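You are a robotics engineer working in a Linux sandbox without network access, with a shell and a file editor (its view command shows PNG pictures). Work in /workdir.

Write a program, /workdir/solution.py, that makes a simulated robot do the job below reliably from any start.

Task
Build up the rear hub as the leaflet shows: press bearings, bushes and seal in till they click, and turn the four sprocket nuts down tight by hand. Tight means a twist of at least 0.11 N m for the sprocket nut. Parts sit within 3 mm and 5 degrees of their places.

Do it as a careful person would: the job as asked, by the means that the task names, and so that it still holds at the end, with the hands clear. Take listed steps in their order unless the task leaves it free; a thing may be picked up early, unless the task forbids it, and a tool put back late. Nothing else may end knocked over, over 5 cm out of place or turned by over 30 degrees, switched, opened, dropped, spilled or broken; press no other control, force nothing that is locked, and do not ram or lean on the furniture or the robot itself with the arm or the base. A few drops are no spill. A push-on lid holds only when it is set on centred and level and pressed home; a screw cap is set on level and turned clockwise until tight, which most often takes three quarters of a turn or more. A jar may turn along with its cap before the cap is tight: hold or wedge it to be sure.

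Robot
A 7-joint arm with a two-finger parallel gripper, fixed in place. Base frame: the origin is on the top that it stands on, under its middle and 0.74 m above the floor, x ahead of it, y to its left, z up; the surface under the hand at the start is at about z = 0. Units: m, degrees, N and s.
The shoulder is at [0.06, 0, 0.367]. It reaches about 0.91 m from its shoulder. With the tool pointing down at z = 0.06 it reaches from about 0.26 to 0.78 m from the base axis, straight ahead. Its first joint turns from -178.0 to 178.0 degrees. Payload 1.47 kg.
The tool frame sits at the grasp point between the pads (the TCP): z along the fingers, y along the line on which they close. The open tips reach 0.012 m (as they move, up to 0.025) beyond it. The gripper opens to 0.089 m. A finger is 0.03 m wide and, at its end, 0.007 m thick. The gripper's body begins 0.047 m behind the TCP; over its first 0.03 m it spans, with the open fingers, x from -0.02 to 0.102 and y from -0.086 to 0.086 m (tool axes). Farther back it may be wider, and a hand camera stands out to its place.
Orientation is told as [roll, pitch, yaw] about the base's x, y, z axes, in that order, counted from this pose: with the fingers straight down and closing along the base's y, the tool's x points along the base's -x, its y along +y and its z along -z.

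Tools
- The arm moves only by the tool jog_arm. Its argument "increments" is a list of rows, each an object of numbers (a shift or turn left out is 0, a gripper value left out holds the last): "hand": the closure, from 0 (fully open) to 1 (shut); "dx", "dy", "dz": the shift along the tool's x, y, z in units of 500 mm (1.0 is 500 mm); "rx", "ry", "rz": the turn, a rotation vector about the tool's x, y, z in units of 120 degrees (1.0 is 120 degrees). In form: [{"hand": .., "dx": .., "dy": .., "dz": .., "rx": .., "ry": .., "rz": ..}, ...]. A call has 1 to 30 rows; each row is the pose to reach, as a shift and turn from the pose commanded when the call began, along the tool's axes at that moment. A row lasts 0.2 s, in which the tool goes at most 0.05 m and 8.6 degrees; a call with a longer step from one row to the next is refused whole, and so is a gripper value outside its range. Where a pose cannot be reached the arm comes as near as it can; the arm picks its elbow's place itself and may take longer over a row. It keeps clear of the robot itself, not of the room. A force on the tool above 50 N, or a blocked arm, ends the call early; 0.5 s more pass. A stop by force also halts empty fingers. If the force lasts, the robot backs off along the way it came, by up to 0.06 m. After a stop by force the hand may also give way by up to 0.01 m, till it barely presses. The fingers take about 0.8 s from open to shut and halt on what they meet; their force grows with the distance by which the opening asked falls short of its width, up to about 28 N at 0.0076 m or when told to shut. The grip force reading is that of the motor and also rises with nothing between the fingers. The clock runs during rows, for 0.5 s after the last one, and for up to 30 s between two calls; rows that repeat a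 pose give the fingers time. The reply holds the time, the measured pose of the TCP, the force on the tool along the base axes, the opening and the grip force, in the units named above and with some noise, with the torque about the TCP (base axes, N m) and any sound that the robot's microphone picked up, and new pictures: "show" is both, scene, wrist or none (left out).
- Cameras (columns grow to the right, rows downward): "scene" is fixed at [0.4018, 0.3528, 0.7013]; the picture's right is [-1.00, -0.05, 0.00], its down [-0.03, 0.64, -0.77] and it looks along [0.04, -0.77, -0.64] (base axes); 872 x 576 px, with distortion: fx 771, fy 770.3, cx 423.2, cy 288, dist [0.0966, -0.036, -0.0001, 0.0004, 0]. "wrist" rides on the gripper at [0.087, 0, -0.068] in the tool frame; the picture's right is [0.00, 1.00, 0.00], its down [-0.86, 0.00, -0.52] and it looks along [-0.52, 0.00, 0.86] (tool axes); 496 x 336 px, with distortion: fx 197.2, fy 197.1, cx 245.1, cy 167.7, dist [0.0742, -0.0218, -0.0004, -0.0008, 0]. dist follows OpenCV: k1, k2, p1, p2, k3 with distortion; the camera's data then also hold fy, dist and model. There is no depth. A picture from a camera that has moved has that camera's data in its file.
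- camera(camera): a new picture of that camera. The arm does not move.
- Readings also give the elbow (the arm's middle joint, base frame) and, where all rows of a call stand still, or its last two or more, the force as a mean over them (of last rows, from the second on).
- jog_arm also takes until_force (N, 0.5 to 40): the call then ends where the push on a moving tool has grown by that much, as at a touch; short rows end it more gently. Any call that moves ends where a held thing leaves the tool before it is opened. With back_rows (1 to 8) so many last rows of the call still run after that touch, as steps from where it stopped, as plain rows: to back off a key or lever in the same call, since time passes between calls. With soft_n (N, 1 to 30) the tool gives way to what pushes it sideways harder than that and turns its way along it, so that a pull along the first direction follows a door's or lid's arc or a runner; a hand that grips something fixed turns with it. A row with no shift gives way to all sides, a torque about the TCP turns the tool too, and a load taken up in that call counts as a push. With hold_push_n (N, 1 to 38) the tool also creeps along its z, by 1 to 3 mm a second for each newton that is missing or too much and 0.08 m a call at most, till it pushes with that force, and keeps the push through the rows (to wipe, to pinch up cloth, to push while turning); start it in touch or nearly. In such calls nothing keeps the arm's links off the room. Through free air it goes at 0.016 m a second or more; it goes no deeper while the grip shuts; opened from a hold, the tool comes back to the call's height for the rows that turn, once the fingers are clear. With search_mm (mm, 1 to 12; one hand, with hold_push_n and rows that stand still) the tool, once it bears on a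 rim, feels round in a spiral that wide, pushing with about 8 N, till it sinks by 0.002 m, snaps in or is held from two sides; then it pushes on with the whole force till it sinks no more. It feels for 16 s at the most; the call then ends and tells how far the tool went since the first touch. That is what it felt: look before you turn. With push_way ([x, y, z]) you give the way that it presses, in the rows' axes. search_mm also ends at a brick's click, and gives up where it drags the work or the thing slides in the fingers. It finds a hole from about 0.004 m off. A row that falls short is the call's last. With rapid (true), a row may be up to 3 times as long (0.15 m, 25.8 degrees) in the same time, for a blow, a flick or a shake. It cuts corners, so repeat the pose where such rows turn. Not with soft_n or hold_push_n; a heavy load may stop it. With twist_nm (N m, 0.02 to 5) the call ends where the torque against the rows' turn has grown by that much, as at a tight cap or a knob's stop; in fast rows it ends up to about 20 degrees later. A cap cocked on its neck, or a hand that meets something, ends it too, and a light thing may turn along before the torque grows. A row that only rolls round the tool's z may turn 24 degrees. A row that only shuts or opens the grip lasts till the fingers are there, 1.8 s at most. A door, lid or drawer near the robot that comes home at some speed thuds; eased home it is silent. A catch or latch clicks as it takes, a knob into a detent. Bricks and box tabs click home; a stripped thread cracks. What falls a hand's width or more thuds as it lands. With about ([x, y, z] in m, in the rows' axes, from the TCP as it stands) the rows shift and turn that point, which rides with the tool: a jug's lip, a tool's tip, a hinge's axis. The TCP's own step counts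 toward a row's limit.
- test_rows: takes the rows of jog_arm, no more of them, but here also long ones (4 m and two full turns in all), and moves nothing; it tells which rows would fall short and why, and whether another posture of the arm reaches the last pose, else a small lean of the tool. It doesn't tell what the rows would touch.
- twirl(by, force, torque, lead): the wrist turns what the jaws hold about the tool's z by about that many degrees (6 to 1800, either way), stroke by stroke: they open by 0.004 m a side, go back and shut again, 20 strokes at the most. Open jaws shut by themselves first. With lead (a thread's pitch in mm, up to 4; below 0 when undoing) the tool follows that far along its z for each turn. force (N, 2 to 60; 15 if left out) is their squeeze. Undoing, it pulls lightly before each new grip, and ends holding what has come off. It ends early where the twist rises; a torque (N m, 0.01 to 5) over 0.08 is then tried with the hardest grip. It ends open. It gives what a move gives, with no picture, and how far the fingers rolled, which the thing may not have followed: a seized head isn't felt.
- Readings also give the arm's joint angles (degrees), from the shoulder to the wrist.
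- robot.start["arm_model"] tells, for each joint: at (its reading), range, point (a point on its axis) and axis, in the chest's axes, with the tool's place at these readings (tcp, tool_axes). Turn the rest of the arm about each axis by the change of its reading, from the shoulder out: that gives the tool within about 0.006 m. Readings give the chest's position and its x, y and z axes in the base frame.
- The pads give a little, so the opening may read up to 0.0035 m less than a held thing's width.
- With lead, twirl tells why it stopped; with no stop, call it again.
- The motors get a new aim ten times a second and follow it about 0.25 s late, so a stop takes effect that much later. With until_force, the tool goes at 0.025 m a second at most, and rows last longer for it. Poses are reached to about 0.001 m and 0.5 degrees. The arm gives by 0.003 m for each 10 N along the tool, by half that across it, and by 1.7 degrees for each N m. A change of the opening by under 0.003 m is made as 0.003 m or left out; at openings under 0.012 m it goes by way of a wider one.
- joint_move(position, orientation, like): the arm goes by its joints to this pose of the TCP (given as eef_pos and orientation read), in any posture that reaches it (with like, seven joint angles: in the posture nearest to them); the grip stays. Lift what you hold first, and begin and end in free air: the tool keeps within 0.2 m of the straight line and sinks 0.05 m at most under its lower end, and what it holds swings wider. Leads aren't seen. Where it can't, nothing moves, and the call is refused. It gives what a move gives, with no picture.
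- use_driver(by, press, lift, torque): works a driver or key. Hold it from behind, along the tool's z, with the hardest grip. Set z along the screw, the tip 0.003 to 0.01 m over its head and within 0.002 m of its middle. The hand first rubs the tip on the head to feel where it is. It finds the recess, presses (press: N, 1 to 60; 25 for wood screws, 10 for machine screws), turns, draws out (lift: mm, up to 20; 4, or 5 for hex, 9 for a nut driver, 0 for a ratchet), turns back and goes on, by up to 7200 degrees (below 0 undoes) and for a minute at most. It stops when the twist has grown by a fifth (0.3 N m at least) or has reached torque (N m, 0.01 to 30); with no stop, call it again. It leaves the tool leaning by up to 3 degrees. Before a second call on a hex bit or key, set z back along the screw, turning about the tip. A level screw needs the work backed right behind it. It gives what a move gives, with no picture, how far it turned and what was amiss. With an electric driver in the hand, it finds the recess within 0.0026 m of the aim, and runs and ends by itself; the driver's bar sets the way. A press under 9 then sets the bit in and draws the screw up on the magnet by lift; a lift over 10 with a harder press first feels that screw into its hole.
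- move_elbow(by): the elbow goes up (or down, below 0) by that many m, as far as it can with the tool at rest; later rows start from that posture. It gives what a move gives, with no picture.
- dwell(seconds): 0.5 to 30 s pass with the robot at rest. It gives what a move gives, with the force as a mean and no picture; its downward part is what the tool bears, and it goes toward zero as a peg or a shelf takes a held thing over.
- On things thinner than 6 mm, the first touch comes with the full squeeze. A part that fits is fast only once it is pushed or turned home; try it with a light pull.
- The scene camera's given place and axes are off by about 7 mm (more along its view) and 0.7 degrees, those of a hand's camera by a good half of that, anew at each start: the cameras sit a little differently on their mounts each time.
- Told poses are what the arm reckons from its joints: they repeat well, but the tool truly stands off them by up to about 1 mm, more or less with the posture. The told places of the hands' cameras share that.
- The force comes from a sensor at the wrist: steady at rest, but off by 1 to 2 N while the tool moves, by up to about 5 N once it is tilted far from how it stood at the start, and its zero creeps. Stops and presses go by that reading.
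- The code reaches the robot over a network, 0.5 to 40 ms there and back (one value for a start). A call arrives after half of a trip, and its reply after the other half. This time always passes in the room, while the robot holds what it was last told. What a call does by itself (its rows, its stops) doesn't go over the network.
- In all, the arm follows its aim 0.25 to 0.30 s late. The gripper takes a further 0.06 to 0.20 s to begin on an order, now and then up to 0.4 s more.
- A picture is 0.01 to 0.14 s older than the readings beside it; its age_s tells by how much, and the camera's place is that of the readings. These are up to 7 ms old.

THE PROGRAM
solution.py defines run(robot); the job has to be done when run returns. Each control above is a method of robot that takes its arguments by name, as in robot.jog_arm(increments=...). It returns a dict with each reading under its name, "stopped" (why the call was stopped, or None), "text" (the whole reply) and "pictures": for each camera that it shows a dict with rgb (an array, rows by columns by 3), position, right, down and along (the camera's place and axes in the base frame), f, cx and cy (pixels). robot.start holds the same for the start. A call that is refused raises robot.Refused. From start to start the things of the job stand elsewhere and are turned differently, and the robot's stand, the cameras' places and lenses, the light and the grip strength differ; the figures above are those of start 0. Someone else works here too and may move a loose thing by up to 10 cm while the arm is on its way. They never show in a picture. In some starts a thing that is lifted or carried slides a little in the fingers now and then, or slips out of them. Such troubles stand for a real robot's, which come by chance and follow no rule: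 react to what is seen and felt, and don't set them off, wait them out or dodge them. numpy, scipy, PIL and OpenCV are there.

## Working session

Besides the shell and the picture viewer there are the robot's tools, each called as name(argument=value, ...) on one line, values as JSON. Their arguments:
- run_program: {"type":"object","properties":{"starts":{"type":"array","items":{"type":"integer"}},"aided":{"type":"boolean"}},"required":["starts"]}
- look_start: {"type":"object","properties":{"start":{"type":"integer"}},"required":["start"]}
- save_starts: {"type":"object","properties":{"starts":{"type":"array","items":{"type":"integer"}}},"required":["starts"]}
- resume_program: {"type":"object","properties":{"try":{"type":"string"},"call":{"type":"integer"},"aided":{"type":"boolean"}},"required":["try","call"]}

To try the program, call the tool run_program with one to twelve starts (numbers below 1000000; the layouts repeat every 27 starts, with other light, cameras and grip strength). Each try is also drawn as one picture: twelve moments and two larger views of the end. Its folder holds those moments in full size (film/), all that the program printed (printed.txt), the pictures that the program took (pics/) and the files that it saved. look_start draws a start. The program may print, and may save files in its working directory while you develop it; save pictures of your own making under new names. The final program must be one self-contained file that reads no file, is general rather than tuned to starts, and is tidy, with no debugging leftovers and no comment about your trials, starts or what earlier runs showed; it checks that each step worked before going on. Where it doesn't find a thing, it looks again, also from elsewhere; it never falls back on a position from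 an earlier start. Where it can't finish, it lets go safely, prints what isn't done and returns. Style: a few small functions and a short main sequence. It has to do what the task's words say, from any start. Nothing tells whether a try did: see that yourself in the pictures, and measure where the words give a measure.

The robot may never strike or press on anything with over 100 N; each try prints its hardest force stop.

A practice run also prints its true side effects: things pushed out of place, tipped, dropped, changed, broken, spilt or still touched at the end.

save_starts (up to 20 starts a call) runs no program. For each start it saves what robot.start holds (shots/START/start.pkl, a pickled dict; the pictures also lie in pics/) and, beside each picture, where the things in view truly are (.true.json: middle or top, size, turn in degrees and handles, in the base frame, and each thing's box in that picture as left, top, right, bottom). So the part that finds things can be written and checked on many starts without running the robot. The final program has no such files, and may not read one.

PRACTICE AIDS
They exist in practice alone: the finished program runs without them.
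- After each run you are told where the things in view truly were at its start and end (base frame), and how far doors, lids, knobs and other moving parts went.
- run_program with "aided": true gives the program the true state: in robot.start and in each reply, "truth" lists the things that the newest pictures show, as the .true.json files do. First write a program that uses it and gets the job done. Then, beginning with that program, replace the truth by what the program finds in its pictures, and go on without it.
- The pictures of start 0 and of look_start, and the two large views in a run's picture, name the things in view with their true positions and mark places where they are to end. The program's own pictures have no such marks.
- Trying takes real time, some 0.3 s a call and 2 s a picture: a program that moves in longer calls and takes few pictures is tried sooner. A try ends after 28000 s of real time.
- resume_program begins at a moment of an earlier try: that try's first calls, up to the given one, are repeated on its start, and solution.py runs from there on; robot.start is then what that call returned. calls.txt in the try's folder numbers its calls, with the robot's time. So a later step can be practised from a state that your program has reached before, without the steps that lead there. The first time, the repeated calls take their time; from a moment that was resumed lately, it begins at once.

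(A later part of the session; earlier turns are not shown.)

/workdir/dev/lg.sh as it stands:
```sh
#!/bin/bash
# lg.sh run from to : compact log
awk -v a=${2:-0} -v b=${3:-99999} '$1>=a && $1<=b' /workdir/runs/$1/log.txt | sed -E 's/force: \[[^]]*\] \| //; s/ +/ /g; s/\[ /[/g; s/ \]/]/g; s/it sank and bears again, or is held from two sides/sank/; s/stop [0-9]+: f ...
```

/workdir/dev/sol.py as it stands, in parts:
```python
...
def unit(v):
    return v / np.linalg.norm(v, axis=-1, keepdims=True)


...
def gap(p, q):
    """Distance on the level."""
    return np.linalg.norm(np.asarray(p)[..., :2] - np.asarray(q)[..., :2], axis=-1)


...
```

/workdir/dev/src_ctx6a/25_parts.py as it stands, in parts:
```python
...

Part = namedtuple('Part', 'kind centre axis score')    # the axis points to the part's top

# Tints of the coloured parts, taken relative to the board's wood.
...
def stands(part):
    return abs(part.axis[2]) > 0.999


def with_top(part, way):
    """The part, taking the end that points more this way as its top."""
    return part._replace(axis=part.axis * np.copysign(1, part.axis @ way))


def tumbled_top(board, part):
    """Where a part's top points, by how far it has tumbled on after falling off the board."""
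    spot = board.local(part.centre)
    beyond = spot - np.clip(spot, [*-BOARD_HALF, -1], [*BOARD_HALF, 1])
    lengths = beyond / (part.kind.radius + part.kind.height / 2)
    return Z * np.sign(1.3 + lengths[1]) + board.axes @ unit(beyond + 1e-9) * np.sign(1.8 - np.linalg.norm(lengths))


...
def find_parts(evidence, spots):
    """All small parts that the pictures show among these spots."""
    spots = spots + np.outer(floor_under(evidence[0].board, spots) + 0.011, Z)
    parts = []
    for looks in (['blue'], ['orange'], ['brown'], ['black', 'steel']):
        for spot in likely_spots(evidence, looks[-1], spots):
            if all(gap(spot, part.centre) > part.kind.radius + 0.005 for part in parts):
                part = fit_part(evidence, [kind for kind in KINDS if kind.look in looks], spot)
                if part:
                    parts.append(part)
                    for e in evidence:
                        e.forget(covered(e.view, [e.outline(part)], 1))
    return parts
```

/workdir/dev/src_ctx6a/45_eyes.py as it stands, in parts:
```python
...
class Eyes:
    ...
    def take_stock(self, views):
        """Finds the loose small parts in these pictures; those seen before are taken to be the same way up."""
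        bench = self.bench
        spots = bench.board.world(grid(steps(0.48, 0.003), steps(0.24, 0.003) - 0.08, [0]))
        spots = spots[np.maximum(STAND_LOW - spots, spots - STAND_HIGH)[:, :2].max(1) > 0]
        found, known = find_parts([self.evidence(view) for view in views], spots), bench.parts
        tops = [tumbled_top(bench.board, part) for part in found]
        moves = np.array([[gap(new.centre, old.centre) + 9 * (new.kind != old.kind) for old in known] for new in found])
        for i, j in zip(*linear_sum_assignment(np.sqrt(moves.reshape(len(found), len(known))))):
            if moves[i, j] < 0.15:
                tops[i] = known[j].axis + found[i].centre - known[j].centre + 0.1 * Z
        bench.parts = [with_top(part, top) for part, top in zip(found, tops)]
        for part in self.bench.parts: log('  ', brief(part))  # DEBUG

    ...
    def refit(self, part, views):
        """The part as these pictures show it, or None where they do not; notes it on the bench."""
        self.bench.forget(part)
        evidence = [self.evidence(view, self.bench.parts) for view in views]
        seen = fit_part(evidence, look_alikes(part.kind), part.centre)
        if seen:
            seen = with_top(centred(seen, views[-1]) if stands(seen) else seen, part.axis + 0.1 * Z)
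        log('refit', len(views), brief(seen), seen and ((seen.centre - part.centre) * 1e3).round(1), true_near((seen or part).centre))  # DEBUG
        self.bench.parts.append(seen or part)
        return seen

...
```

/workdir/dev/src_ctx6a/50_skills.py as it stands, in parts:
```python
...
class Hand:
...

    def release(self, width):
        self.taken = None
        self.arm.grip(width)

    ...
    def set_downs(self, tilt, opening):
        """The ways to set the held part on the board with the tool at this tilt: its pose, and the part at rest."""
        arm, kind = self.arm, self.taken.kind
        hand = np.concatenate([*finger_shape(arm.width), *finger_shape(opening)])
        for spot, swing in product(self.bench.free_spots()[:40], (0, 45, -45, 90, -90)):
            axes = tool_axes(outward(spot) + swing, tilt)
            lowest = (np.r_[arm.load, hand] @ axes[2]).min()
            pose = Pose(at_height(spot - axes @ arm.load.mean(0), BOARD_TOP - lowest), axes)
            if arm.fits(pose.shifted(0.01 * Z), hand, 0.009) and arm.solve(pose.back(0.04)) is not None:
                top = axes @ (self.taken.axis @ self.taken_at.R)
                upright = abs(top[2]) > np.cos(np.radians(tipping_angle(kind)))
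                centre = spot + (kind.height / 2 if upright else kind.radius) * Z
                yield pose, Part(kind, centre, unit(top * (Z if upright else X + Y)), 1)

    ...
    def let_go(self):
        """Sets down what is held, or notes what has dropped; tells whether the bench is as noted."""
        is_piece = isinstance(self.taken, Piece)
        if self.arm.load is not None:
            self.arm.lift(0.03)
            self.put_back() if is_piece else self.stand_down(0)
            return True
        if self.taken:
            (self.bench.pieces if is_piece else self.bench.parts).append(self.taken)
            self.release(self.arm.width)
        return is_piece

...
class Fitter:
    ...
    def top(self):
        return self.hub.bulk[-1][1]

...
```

```bash
cd /workdir; W=220 dev/lg.sh 029_start12 40 400 | grep -v -E "refit|grasp"; echo; W=220 dev/lg.sh 029_start1 40 400 | grep -v -E "refit|grasp"
```

```text
 46.4 confirm hub 0.7443 [0.09 0.0824 0.0465] yaw -6.0138 [true ar hub off [-0.3 0.7 -56.] tilt 0 yaw -96.0]
 53.0 touch off 0.1249 F
 53.8 sag 0.0001
 53.8 === d 0.0028 drive bush [0.8428 -0.2368 0.01] tilt 180 to -180 score 1.03
 67.6 top felt 2.5249
 72.0 depth 3.151
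 72.0 gripped tips 19.4 w 0.0235 27.7 ([0.843, -0.238, 0.01], 179)
 73.6 lifted tips 67.7 w 0.0235 27.8 ([0.843, -0.238, 0.058], 179)
 78.3 confirm hub 0.743 [-0.2802 0.058 -0.0134] yaw -6.0273 [true ar hub off [-0.6 0.8 -56.] tilt 0 yaw -96.0]
 78.3 over tips 131.4 w 0.0235 27.5 ([0.471, 0.036, 0.126], 150)
 82.3 sunk -1.8 F
 82.3 in tips 111.8 w 0.0235 27.5 ([0.539, 0.065, 0.107], 150)
 99.5 search 18.349 went: [-0.0016, 0.0057, 0.0]
 100.7 down 18.349 F
 100.7 down tips 111.5 w 0.0235 28.3 ([0.539, 0.07, 0.106], 157)
 103.5 press 34 0.1074 force: [4.7, -2.5, 21.0]
 103.5 pressed tips 107.5 w 0.0239 27.6 ([0.546, 0.07, 0.106], 132)
 105.7 pulled tips 121.2 w 0.0235 28.1 ([0.536, 0.071, 0.119], 143)
 116.8 touch off -2.0 F
 116.8 again -0.002
 119.2 press 34 0.093 F
 120.0 === d 0.0028 drive bush [0.6046 -0.2478 0.01] tilt 180 to -180 score 0.93
 129.4 trouble the drive bush is not where it was
 131.9 === d 0.0024 drive bush [0.7095 -0.2157 0.01] tilt 0 to 0 score 0.95
 142.7 top felt -0.0751
 147.7 depth 0.1
 147.7 gripped tips 19.8 w 0.0 22.2 ([0.71, -0.217, 0.01], 0)
 148.6 stopped stopped in row 3: the held thing left the tool; the commanded pose is now the measured one
 148.6 lost load 0.0 23.3 [0.7095 -0.2164 0.0631] 1.3, 54.3, 74.2]
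 148.6 trouble the part slipped out of the fingers
 151.1 === d 0.002 drive bush [0.7306 -0.161 0.028] tilt 0 to 0 score 1.28
 160.9 top felt -0.0751
 165.5 depth 0.1
 165.5 gripped tips 37.8 w 0.0 21.9 ([0.734, -0.159, 0.028], 0)
 166.3 stopped stopped in row 3: the held thing left the tool; the commanded pose is now the measured one
 166.3 lost load 0.0 22.9 [0.73 -0.1614 0.0798] 0.2, 56.0, -0.1]
 166.3 trouble the part slipped out of the fingers

 43.2 confirm hub 0.7453 [0.3132 -0.1883 -0.0088] yaw 45.4799 [true ar hub off [0.9 -0.6 -56.] tilt 0 yaw -45.0]
 49.5 touch off 1.0249 F
 50.2 sag 0.001
 50.2 === d 0.0028 drive bush [0.5099 -0.7026 0.01] tilt 0 to 0 score 1.21
 65.8 top felt 5.6249
 70.5 depth 3.2484
 70.5 gripped tips 22.4 w 0.0236 27.7 ([0.509, -0.702, 0.01], 1)
 72.1 lifted tips 71.4 w 0.0236 27.9 ([0.508, -0.702, 0.059], 1)
 73.4 HEARD thud
 73.4 posture [-57.5047 62.5557 0.0743 59.2183 0.2996 18.4267 -0.3891] [-57.1 66.9 -0.6 57.1 1.8 15.3 -1.3] the held thing left the tool; the commanded pose is now the measured one
 73.4 lost load 0.0 23.0 [0.5097 -0.7048 0.1691] _force: 23.0
 73.4 trouble the part slipped out of the fingers
 75.0 HEARD thud, thud
 76.3 === d 0.0028 drive bush [0.3407 -0.4621 0.028] tilt 0 to 0 score 1.41
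 85.3 top felt 1.0249
 90.2 depth 0.2
 90.2 gripped tips 38.8 w 0.0 22.0 ([0.34, -0.462, 0.028], 0)
 91.2 stopped stopped in row 3: the held thing left the tool; the commanded pose is now the measured one
 91.2 lost load 0.0 22.6 [0.3412 -0.4625 0.0843] .5, 1.4, 33.0, -0.9]
 91.2 trouble the part slipped out of the fingers
 93.7 === d 0.0024 drive bush [0.3957 -0.5434 0.028] tilt 0 to 0 score 1.24
 102.0 top felt 1.1249
 106.8 depth 0.0
 106.8 gripped tips 39.1 w 0.0 22.8 ([0.39, -0.549, 0.028], 0)
 108.5 lifted tips 88.0 w 0.0 22.7 ([0.39, -0.549, 0.028], 0)
 111.5 confirm hub 0.7486 [-0.2003 -0.0277 0.0304] yaw 45.5103 [true ar hub off [0.7 -0.6 -56.] tilt 0 yaw -45.0]
 111.5 over tips 133.0 w 0.0 22.4 ([0.34, -0.462, 0.028], 0)
 117.4 sunk 2.3 force: [0.2, 0.0, 0.1]
 117.4 in tips 111.7 w 0.0 22.4 ([0.34, -0.462, 0.028], 0)
 121.9 down -0.2 F
 121.9 down tips 93.8 w 0.0 21.8 ([0.34, -0.462, 0.028], 0)
 124.1 press 34 0.0928 F
 124.1 pressed tips 93.8 w 0.0 22.0 ([0.34, -0.462, 0.028], 0)
 126.3 pulled tips 123.6 w 0.0 22.4 ([0.34, -0.462, 0.028], 0)
 141.1 touch off -2.0 F
 141.1 again -0.002
 143.4 press 34 0.093 F
 144.2 === d 0.002 drive bush [0.4257 -0.5779 0.028] tilt 0 to 0 score 1.40
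 157.4 top felt 1.2249
 161.9 depth 0.1
 161.9 gripped tips 39.1 w 0.0 22.4 ([0.425, -0.579, 0.028], 0)
 162.8 stopped stopped in row 3: the held thing left the tool; the commanded pose is now the measured one
 162.8 lost load 0.0 23.0 [0.4254 -0.5781 0.0846] .4, 2.0, 55.4, -1.0]
 162.8 trouble the part slipped out of the fingers
```

```bash
cd /workdir; grep "confirm hub" runs/028_start24/log.txt | cut -c1-130; W=200 dev/lg.sh 028_start4 30 130
```

```text
  38.9 confirm hub 0.7526 [-0.2902 -0.038  -0.0308] yaw -41.4446 [true ar hub off [ -0.5   0.2 -56. ] tilt 0 yaw 48.0]
  62.2 confirm hub 0.7644 [ 0.1727 -0.2816  0.0425] yaw -41.4022 [true ar hub off [ -0.4  -0.1 -56. ] tilt 0 yaw 48.0]
  88.8 confirm hub 0.7524 [-0.0263  0.2464  0.016 ] yaw -41.3862 [true ar hub off [ -0.4   0.2 -56. ] tilt 0 yaw 48.0]
 127.8 confirm hub 0.7647 [-0.1423 -0.0047 -0.0536] yaw -41.4398 [true ar hub off [ -0.5   0.1 -56. ] tilt 0 yaw 48.0]
 163.6 confirm hub 0.764 [ 0.3461 -0.2282 -0.0086] yaw -41.4483 [true ar hub off [ -0.2  -0.1 -56. ] tilt 0 yaw 48.0]
 222.7 confirm hub 0.7731 [-0.1011  0.0521  0.0077] yaw -41.4406 [true ar hub off [ -0.3  -0.  -56. ] tilt 0 yaw 48.0]
 333.4 confirm hub 0.7928 [-3.3384 -0.1408 -1.4583] yaw -42.899 [true ar hub off [ -0.6  -0.2 -56. ] tilt 0 yaw 47.0]
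 356.2 confirm hub 0.7944 [0.1279 0.221  0.0115] yaw -42.8875 [true ar hub off [ -0.5   0.1 -56. ] tilt 0 yaw 47.0]
 420.2 confirm hub 0.7204 [-0.0322  0.3625 -0.0034] yaw -42.8909 [true ar hub off [ -0.5   0.4 -56. ] tilt 0 yaw 47.0]
 484.4 confirm hub 0.7158 [ 0.1071 -0.0894  0.0193] yaw -42.8716 [true ar hub off [ -0.4   0.3 -56. ] tilt 0 yaw 47.0]
 507.0 confirm hub 0.7267 [ 0.1544 -0.1014 -0.0262] yaw -42.8978 [true ar hub off [ -0.3   0.2 -56. ] tilt 0 yaw 47.0]
 567.1 confirm hub 0.6905 [-0.2439  0.2429 -0.0672] yaw -42.965 [true ar hub off [ -0.5   0.5 -56. ] tilt 0 yaw 47.0]
 792.0 confirm hub 0.6951 [ 0.2236 -0.087   0.1038] yaw -42.8612 [true ar hub off [ -0.3   0.4 -56. ] tilt 0 yaw 47.0]
1046.9 confirm hub 0.7481 [-0.8588  0.0233  0.2086] yaw -42.6526 [true ar hub off [ -1.1   0.4 -56. ] tilt 0 yaw 47.0]
1310.7 confirm hub 0.8103 [-0.1237 -0.1183  0.0088] yaw -42.6438 [true ar hub off [ -0.3   0.3 -56. ] tilt 0 yaw 47.0]
1514.2 confirm hub 0.8621 [ 0.0146 -0.2224 -1.4843] yaw -44.1282 [true ar hub off [ -0.2   0.1 -56. ] tilt 0 yaw 47.0]
 32.5 locate carrier 0.7571 [0.1223 -0.1732 -0.015] yaw 314.9944 [true arrier off [-0.5 -0.7 -43.] tilt 0 yaw -45.0]
 32.5 blue bearing [0.4275 -0.4903 0.025] tilt 0 to 0 score 0.39
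 32.5 orange bearing [0.3122 -0.4145 0.024] tilt 0 to 0 score 0.35
 32.5 dust seal [0.4999 -0.5633 0.022] tilt 0 to 0 score 0.73
 32.5 axle collar [0.1099 -0.3684 0.014] tilt 90 to -138 score 1.00
 32.5 spacer tube [0.2858 -0.5522 0.011] tilt 90 to -134 score 1.36
 32.5 drive bush [0.2991 -0.4779 0.028] tilt 0 to 0 score 1.34
 32.5 drive bush [0.4504 -0.6578 0.01] tilt 0 to 0 score 1.10
 32.5 drive bush [0.3478 -0.5072 0.028] tilt 0 to 0 score 1.55
 32.5 sprocket nut [0.1744 -0.3003 0.0235] tilt 0 to 0 score 1.13
 32.5 drive bush [0.3814 -0.5723 0.028] tilt 0 to 0 score 1.30
 32.5 sprocket nut [0.1288 -0.2791 0.0235] tilt 0 to 0 score 1.22
 32.5 sprocket nut [0.056 -0.2686 0.0235] tilt 0 to 0 score 1.07
 32.5 sprocket nut [0.048 -0.1986 0.0235] tilt 0 to 0 score 0.92
 32.5 spacer tube [0.2896 -0.5451 0.011] tilt 90 to -134 score 0.26
 32.5 == 0 spacer tube call 23
 40.0 confirm hub 0.7513 [-0.0237 -0.4038 -0.0519] yaw 44.9858 [true ar hub off [-0.8 -0. -56.] tilt 0 yaw -45.0]
 46.5 touch off 0.1249 F
 54.3 refit 2 spacer tube [0.285 -0.5522 0.011] tilt 90 to -135 score 0.39 [-0.7 0. 0.] [true r tube off [-1. 0.8 0.] tilt 90 yaw -46.0]
 54.3 AGAIN the fingers cannot get at the part
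 71.6 blue bearing [0.4279 -0.4905 0.025] tilt 0 to 0 score 0.40
 71.6 orange bearing [0.3126 -0.4151 0.024] tilt 0 to 0 score 0.42
 71.6 dust seal [0.4997 -0.5628 0.022] tilt 0 to 0 score 0.73
 71.6 axle collar [0.1098 -0.3678 0.014] tilt 90 to -140 score 1.00
 71.6 spacer tube [0.2861 -0.5523 0.011] tilt 90 to -136 score 1.28
 71.6 drive bush [0.2991 -0.478 0.028] tilt 0 to 0 score 1.36
 71.6 drive bush [0.3478 -0.5068 0.028] tilt 0 to 0 score 1.45
 71.6 drive bush [0.3807 -0.5724 0.028] tilt 0 to 0 score 1.33
 71.6 drive bush [0.4496 -0.657 0.01] tilt 0 to 0 score 1.05
 71.6 sprocket nut [0.1739 -0.3 0.0235] tilt 0 to 0 score 0.95
 71.6 sprocket nut [0.1285 -0.2789 0.0235] tilt 0 to 0 score 1.10
 71.6 sprocket nut [0.056 -0.2684 0.0235] tilt 0 to 0 score 0.90
 71.6 sprocket nut [0.0477 -0.1984 0.0235] tilt 0 to 0 score 0.92
 78.6 confirm hub 0.7372 [-0.01 0.4397 0.0176] yaw 45.0035 [true ar hub off [-0.8 0.4 -56.] tilt 0 yaw -45.0]
 85.0 touch off -0.1 F
 93.1 refit 2 spacer tube [0.2851 -0.5528 0.011] tilt 90 to -136 score 1.86 [-1. -0.5 0.] [true r tube off [-0.9 0.2 0.] tilt 90 yaw -46.0]
 93.1 grasp [-0. 0. 0.022] facing -68.408 tilt -30.0 0.035 60
 96.7 refit 1 spacer tube [0.2851 -0.5523 0.011] tilt 90 to -135 score 2.04 [0. 0.5 0.] [true r tube off [-0.9 0.7 0.] tilt 90 yaw -46.0]
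 96.7 refit 3 spacer tube [0.2851 -0.5528 0.011] tilt 90 to -136 score 1.91 [0. -0.5 0.] [true r tube off [-0.9 0.2 0.] tilt 90 yaw -46.0]
 102.2 closed short 0.0006 w 0.0212 27.8 [-0.9, 0.2, 0.3]
 104.9 refused it found no way there; nothing moved [0.2091 -0.3754 0.12] [-97.1413 33.9023 3.8289 121.1415 51.2896 72.2532 -155.95]
 105.8 refused it found no way there; nothing moved [0.2091 -0.3754 0.16] [-97.2669 27.7768 3.5703 122.7882 50.4604 75.4518 -152.659]
 106.8 refused it found no way there; nothing moved [0.2091 -0.3754 0.2] [-97.4844 22.0522 3.3563 123.6237 49.6674 78.9587 -149.137]
 115.9 stood down spacer tube [0.2263 -0.3671 0.043] tilt 0 to -0 score 1.00 short 0.0006 w 0.0212
 118.7 grasp [0. 0. 0.038] facing 0.0 tilt 0.0 0.035 None
 126.3 refit 1 spacer tube [0.2261 -0.3674 0.043] tilt 0 to 0 score 1.66 [-0.2 -0.3 0.] [true r tube off [-0.9 0.6 0.] tilt 0 yaw 100.0]
```

```bash
cd /workdir; W=230 dev/lg.sh 028_start24 222 334; grep -h -c "refused" runs/028*/log.txt; grep -h "posture" runs/028*/log.txt | cut -c1-200
```

```text
 222.7 confirm hub 0.7731 [-0.1011 0.0521 0.0077] yaw -41.4406 [true ar hub off [-0.3 -0. -56.] tilt 0 yaw 48.0]
 228.3 lowered drive bush sunk 1.8069 force: [0.0, 0.0, 0.7]
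 230.5 on, short 2.0931 F
 247.9 searched, short 0.5803 [-2.0083 1.1967] went: [-0.0025, 0.0016, 0.0002]
 254.7 touch off 1.5 F
 257.2 HEARD snap
 257.2 press 34 0.0952 heard: snap | F
 257.9 == 5 drive bush call 150
 265.5 refit 2 drive bush [0.3804 -0.6462 0.0123] tilt 90 to -139 score 1.22 [-0.5 -1. 0.] [true e bush off [0.4 -0.2 0.3] tilt 90 yaw -48.0]
 265.5 grasp [-0. -0. 0.0219] facing -75.1201 tilt 5.0 0.0376 5
 271.8 refit 1 drive bush [0.3804 -0.646 0.0123] tilt 90 to -139 score 1.21 [0. 0.2 0.] [true e bush off [0.4 0. 0.3] tilt 90 yaw -48.0]
 271.8 refit 3 drive bush [0.3804 -0.646 0.0123] tilt 90 to -139 score 1.21 [0. 0. 0.] [true e bush off [0.4 0. 0.3] tilt 90 yaw -48.0]
 277.4 closed short 0.0004 w 0.025 28.0 [-0.2, 0.1, -0.1]
 285.8 stood down drive bush [0.237 -0.3467 0.0303] tilt 90 to -63 score 1.00 short 0.0001 w 0.025
 293.5 refit 2 drive bush [0.238 -0.3474 0.0303] tilt 90 to -65 score 1.16 [1. -0.7 0.] [true e bush off [0. -0.4 0.3] tilt 90 yaw 27.0]
 293.5 grasp [-0.006 0. 0.0204] facing -2.1293 tilt -20.0 0.0376 60
 297.4 refit 1 drive bush [0.2378 -0.3472 0.0303] tilt 90 to -63 score 1.38 [-0.3 0.3 0.] [true e bush off [-0.2 -0.2 0.3] tilt 90 yaw 27.0]
 297.4 refit 3 drive bush [0.238 -0.3474 0.0303] tilt 90 to -65 score 1.23 [0.3 -0.2 0.] [true e bush off [0. -0.4 0.3] tilt 90 yaw 27.0]
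 302.9 closed short 0.0005 w 0.025 28.1 [0.0, 0.3, 0.1]
 305.4 refused it found no way there; nothing moved [0.2243 -0.3531 0.12] [-94.6472 32.2255 3.7518 124.2785 51.5881 71.5041 -157.2781]
 306.4 refused it found no way there; nothing moved [0.2243 -0.3531 0.16] [-94.7846 25.9079 3.4827 125.9489 50.6391 74.8138 -153.84]
 314.4 stood down drive bush [0.237 -0.3467 0.028] tilt 0 to 0 score 1.00 short 0.0002 w 0.025
 317.1 grasp [0. 0. 0.0249] facing -0.0 tilt 0.0 0.0376 None
 324.1 refit 1 drive bush [0.2353 -0.3481 0.028] tilt 0 to 0 score 1.34 [-1.7 -1.4 0.] [true e bush off [0.3 -0.1 -0.] tilt 0 yaw 81.0]
 328.9 closed short 0.0011 w 0.0238 27.9 [0.2, -0.3, 0.4]
 333.4 confirm hub 0.7928 [-3.3384 -0.1408 -1.4583] yaw -42.899 [true ar hub off [-0.6 -0.2 -56.] tilt 0 yaw 47.0]
0
19
0
0
6
0
2
3
8
2
 155.6 posture [ 57.8543   8.3903  -0.0006 138.9918  -0.0031  32.6183  -0.0042] [ 50.3  22.5   0.6 118.3   0.1  38.9  -0.1] the held thing left the tool; the commanded pose is now the measured one
 582.4 posture [ 57.8363   2.3805  -0.0005 137.2447  -0.0027  40.3747  -0.0047] [ 45.8   2.3  11.8 137.3  -0.5  40.3   0.3] None
 584.1 posture [ 57.8363   3.8448  -0.0005 137.7334  -0.0028  38.4218  -0.0046] [ 45.9   3.9  11.9 137.9  -1.   38.2   0.8] None
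1027.7 posture [ 41.1372  -2.4741  -0.0004 135.156   -0.0024  47.3185  -0.0021] [ 32.3  -2.4   8.8 135.    0.5  47.4  -0.3] None
1243.4 posture [  2.9025  -0.5361   1.2124 159.1969  25.6227  37.3153  27.3119] [ 13.4  -0.6  -9.2 159.2  25.4  37.1  27.8] None
1247.5 posture [  6.8512   3.7861   1.0333 162.2493  20.9574  21.652   30.3808] [ 15.4   3.9  -7.3 162.1  22.7  22.   28.7] None
1460.6 posture [ 23.6121  -1.9415   0.0002 142.4109  -0.0028  39.531  -59.2328] [ 40.7  -2.2 -17.2 142.7  -0.9  39.2 -58.6] None
 597.1 posture [-28.3844  -1.511    0.0001 141.9027   0.0011  39.5989   0.0005] [-12.5  -1.7 -15.7 142.   -0.8  39.4   0.8] None
  58.8 posture [-44.159    2.4351  -0.0015 137.155    0.0059  40.3972  -0.0452] [-53.2   2.5   8.9 137.2  -0.6  40.1   0.5] None
 502.4 posture [-44.1009   2.5195  -0.0015 137.0512   0.0059  40.4167  -0.0452] [-56.3   2.4  12.  137.4  -0.7  40.    0.5] None
1098.0 posture [-106.5172    1.6827   -0.0004  165.2855    0.0131   13.0198   58.9323] [-90.5   1.8 -15.2 165.3   2.8  13.   57.2] None
1341.1 posture [-44.0852   2.401   -0.0015 137.197    0.0059  40.3894  -0.0453] [-52.1   2.5   8.  137.1  -0.5  40.6   0.3] None
 555.9 posture [-73.0222   0.5338  -0.0003 139.4913   0.0054  39.9731  -0.0206] [-56.6   0.5 -16.3 139.6   0.4  40.   -0.5] None
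1242.8 posture [-89.2705   1.8984  -0.0004 135.5908   0.0001  57.5097  -0.0176] [-78.4   1.9 -11.  135.6   0.5  57.6  -0.4] None
  15.4 posture [-42.3872   5.5772   0.0003 141.3386   0.0024  33.0797 110.56  ] [-34.2   5.5  -8.  141.7   1.3  32.6 109.7] None
  59.9 posture [ 11.8285   9.0142   0.0001 128.7234   0.0015  42.2549  -0.0148] [  4.3   7.6   3.7 130.5  -1.   42.2   1.1] the held thing left the tool; the commanded pose is now the measured one
 608.9 posture [  6.1234  13.4415  -0.0195 122.5876  -0.2393  44.1883   7.7228] [  9.2   9.9  -1.6 126.1  -0.2  44.   -3.3] the held thing left the tool; the commanded pose is now the measured one
```

```bash
cd /workdir; python - <<'E'
import re
def sub(f,a,b,n=1):
    s=open(f).read(); assert s.count(a)>=1,(f,a); open(f,'w').write(s.replace(a,b) if n==0 else s.replace(a,b,n))
f='src/25_parts.py'
sub(f,"""Part = namedtuple('Part', 'kind centre axis score')    # the axis points to the part's top
""","""# The axis points to the part's top. Its two ends look alike, so the clue keeps what is known of that way.
Part = namedtuple('Part', 'kind centre axis score clue', defaults=[Z])
""")
sub(f,"""def with_top(part, way):
    \"\"\"The part, taking the end that points more this way as its top.\"\"\"
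    return part._replace(axis=part.axis * np.copysign(1, part.axis @ way))
""","""def with_top(part, clue):
    \"\"\"The part, taking the end that points more this way as its top.\"\"\"
    return part._replace(axis=part.axis * np.copysign(1, part.axis @ (clue + 0.1 * Z)), clue=clue)
""")
sub(f,"""    return Z * np.sign(1.3 + lengths[1]) + board.axes @ unit(beyond + 1e-9) * np.sign(1.8 - np.linalg.norm(lengths))
""","""    far = np.linalg.norm(lengths)
    return Z * np.sign(1.3 + lengths[1]) + board.axes @ lengths / max(far, 0.1) * np.sign(1.8 - far)
""")
sub(f,"""                if part:
                    parts.append(part)
""","""                if part and all(gap(part.centre, other.centre) > other.kind.radius for other in parts):
                    parts.append(part)
""")
f='src/45_eyes.py'
sub(f,"tops[i] = known[j].axis + found[i].centre - known[j].centre + 0.1 * Z","tops[i] = known[j].clue + found[i].centre - known[j].centre")
sub(f,"if stands(seen) else seen, part.axis + 0.1 * Z)","if stands(seen) else seen, part.clue)")
f='src/50_skills.py'
sub(f,"""                top = axes @ (self.taken.axis @ self.taken_at.R)
""","""                top = self.top_with(axes)
""")
sub(f,"yield pose, Part(kind, centre, unit(top * (Z if upright else X + Y)), 1)","yield pose, Part(kind, centre, unit(top * (Z if upright else X + Y)), 1, top)")
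sub(f,"""    def release(self, width):
""","""    def top_with(self, axes):
        \"\"\"Where the held part's top points when the tool has these axes.\"\"\"
        return axes @ (self.taken.axis @ self.taken_at.R)

    def release(self, width):
""")
sub(f,"""        if self.taken:
            (self.bench.pieces if is_piece else self.bench.parts).append(self.taken)
            self.release(self.arm.width)
""","""        if is_piece:
            self.bench.pieces.append(self.taken)
        elif self.taken:
            self.bench.parts.append(self.taken._replace(clue=self.top_with(self.arm.pose.R)))
        self.taken = None
""")
E
dev/build.sh 'QUICK=True'; cd dev; timeout 500 python t_dry.py 3 8 2>&1 | tail -8
```

```text
3 (26s) |bush -15>-15 |bush -20>60 |seal 0>0 |nut 10>10 |nut -5>60 |collar -30>55
8 (32s) |bush 30>30 |bush -20>60 |bush -30>60 -20>60 |seal 10>5 |nut 0>0 |nut -15>-10
```

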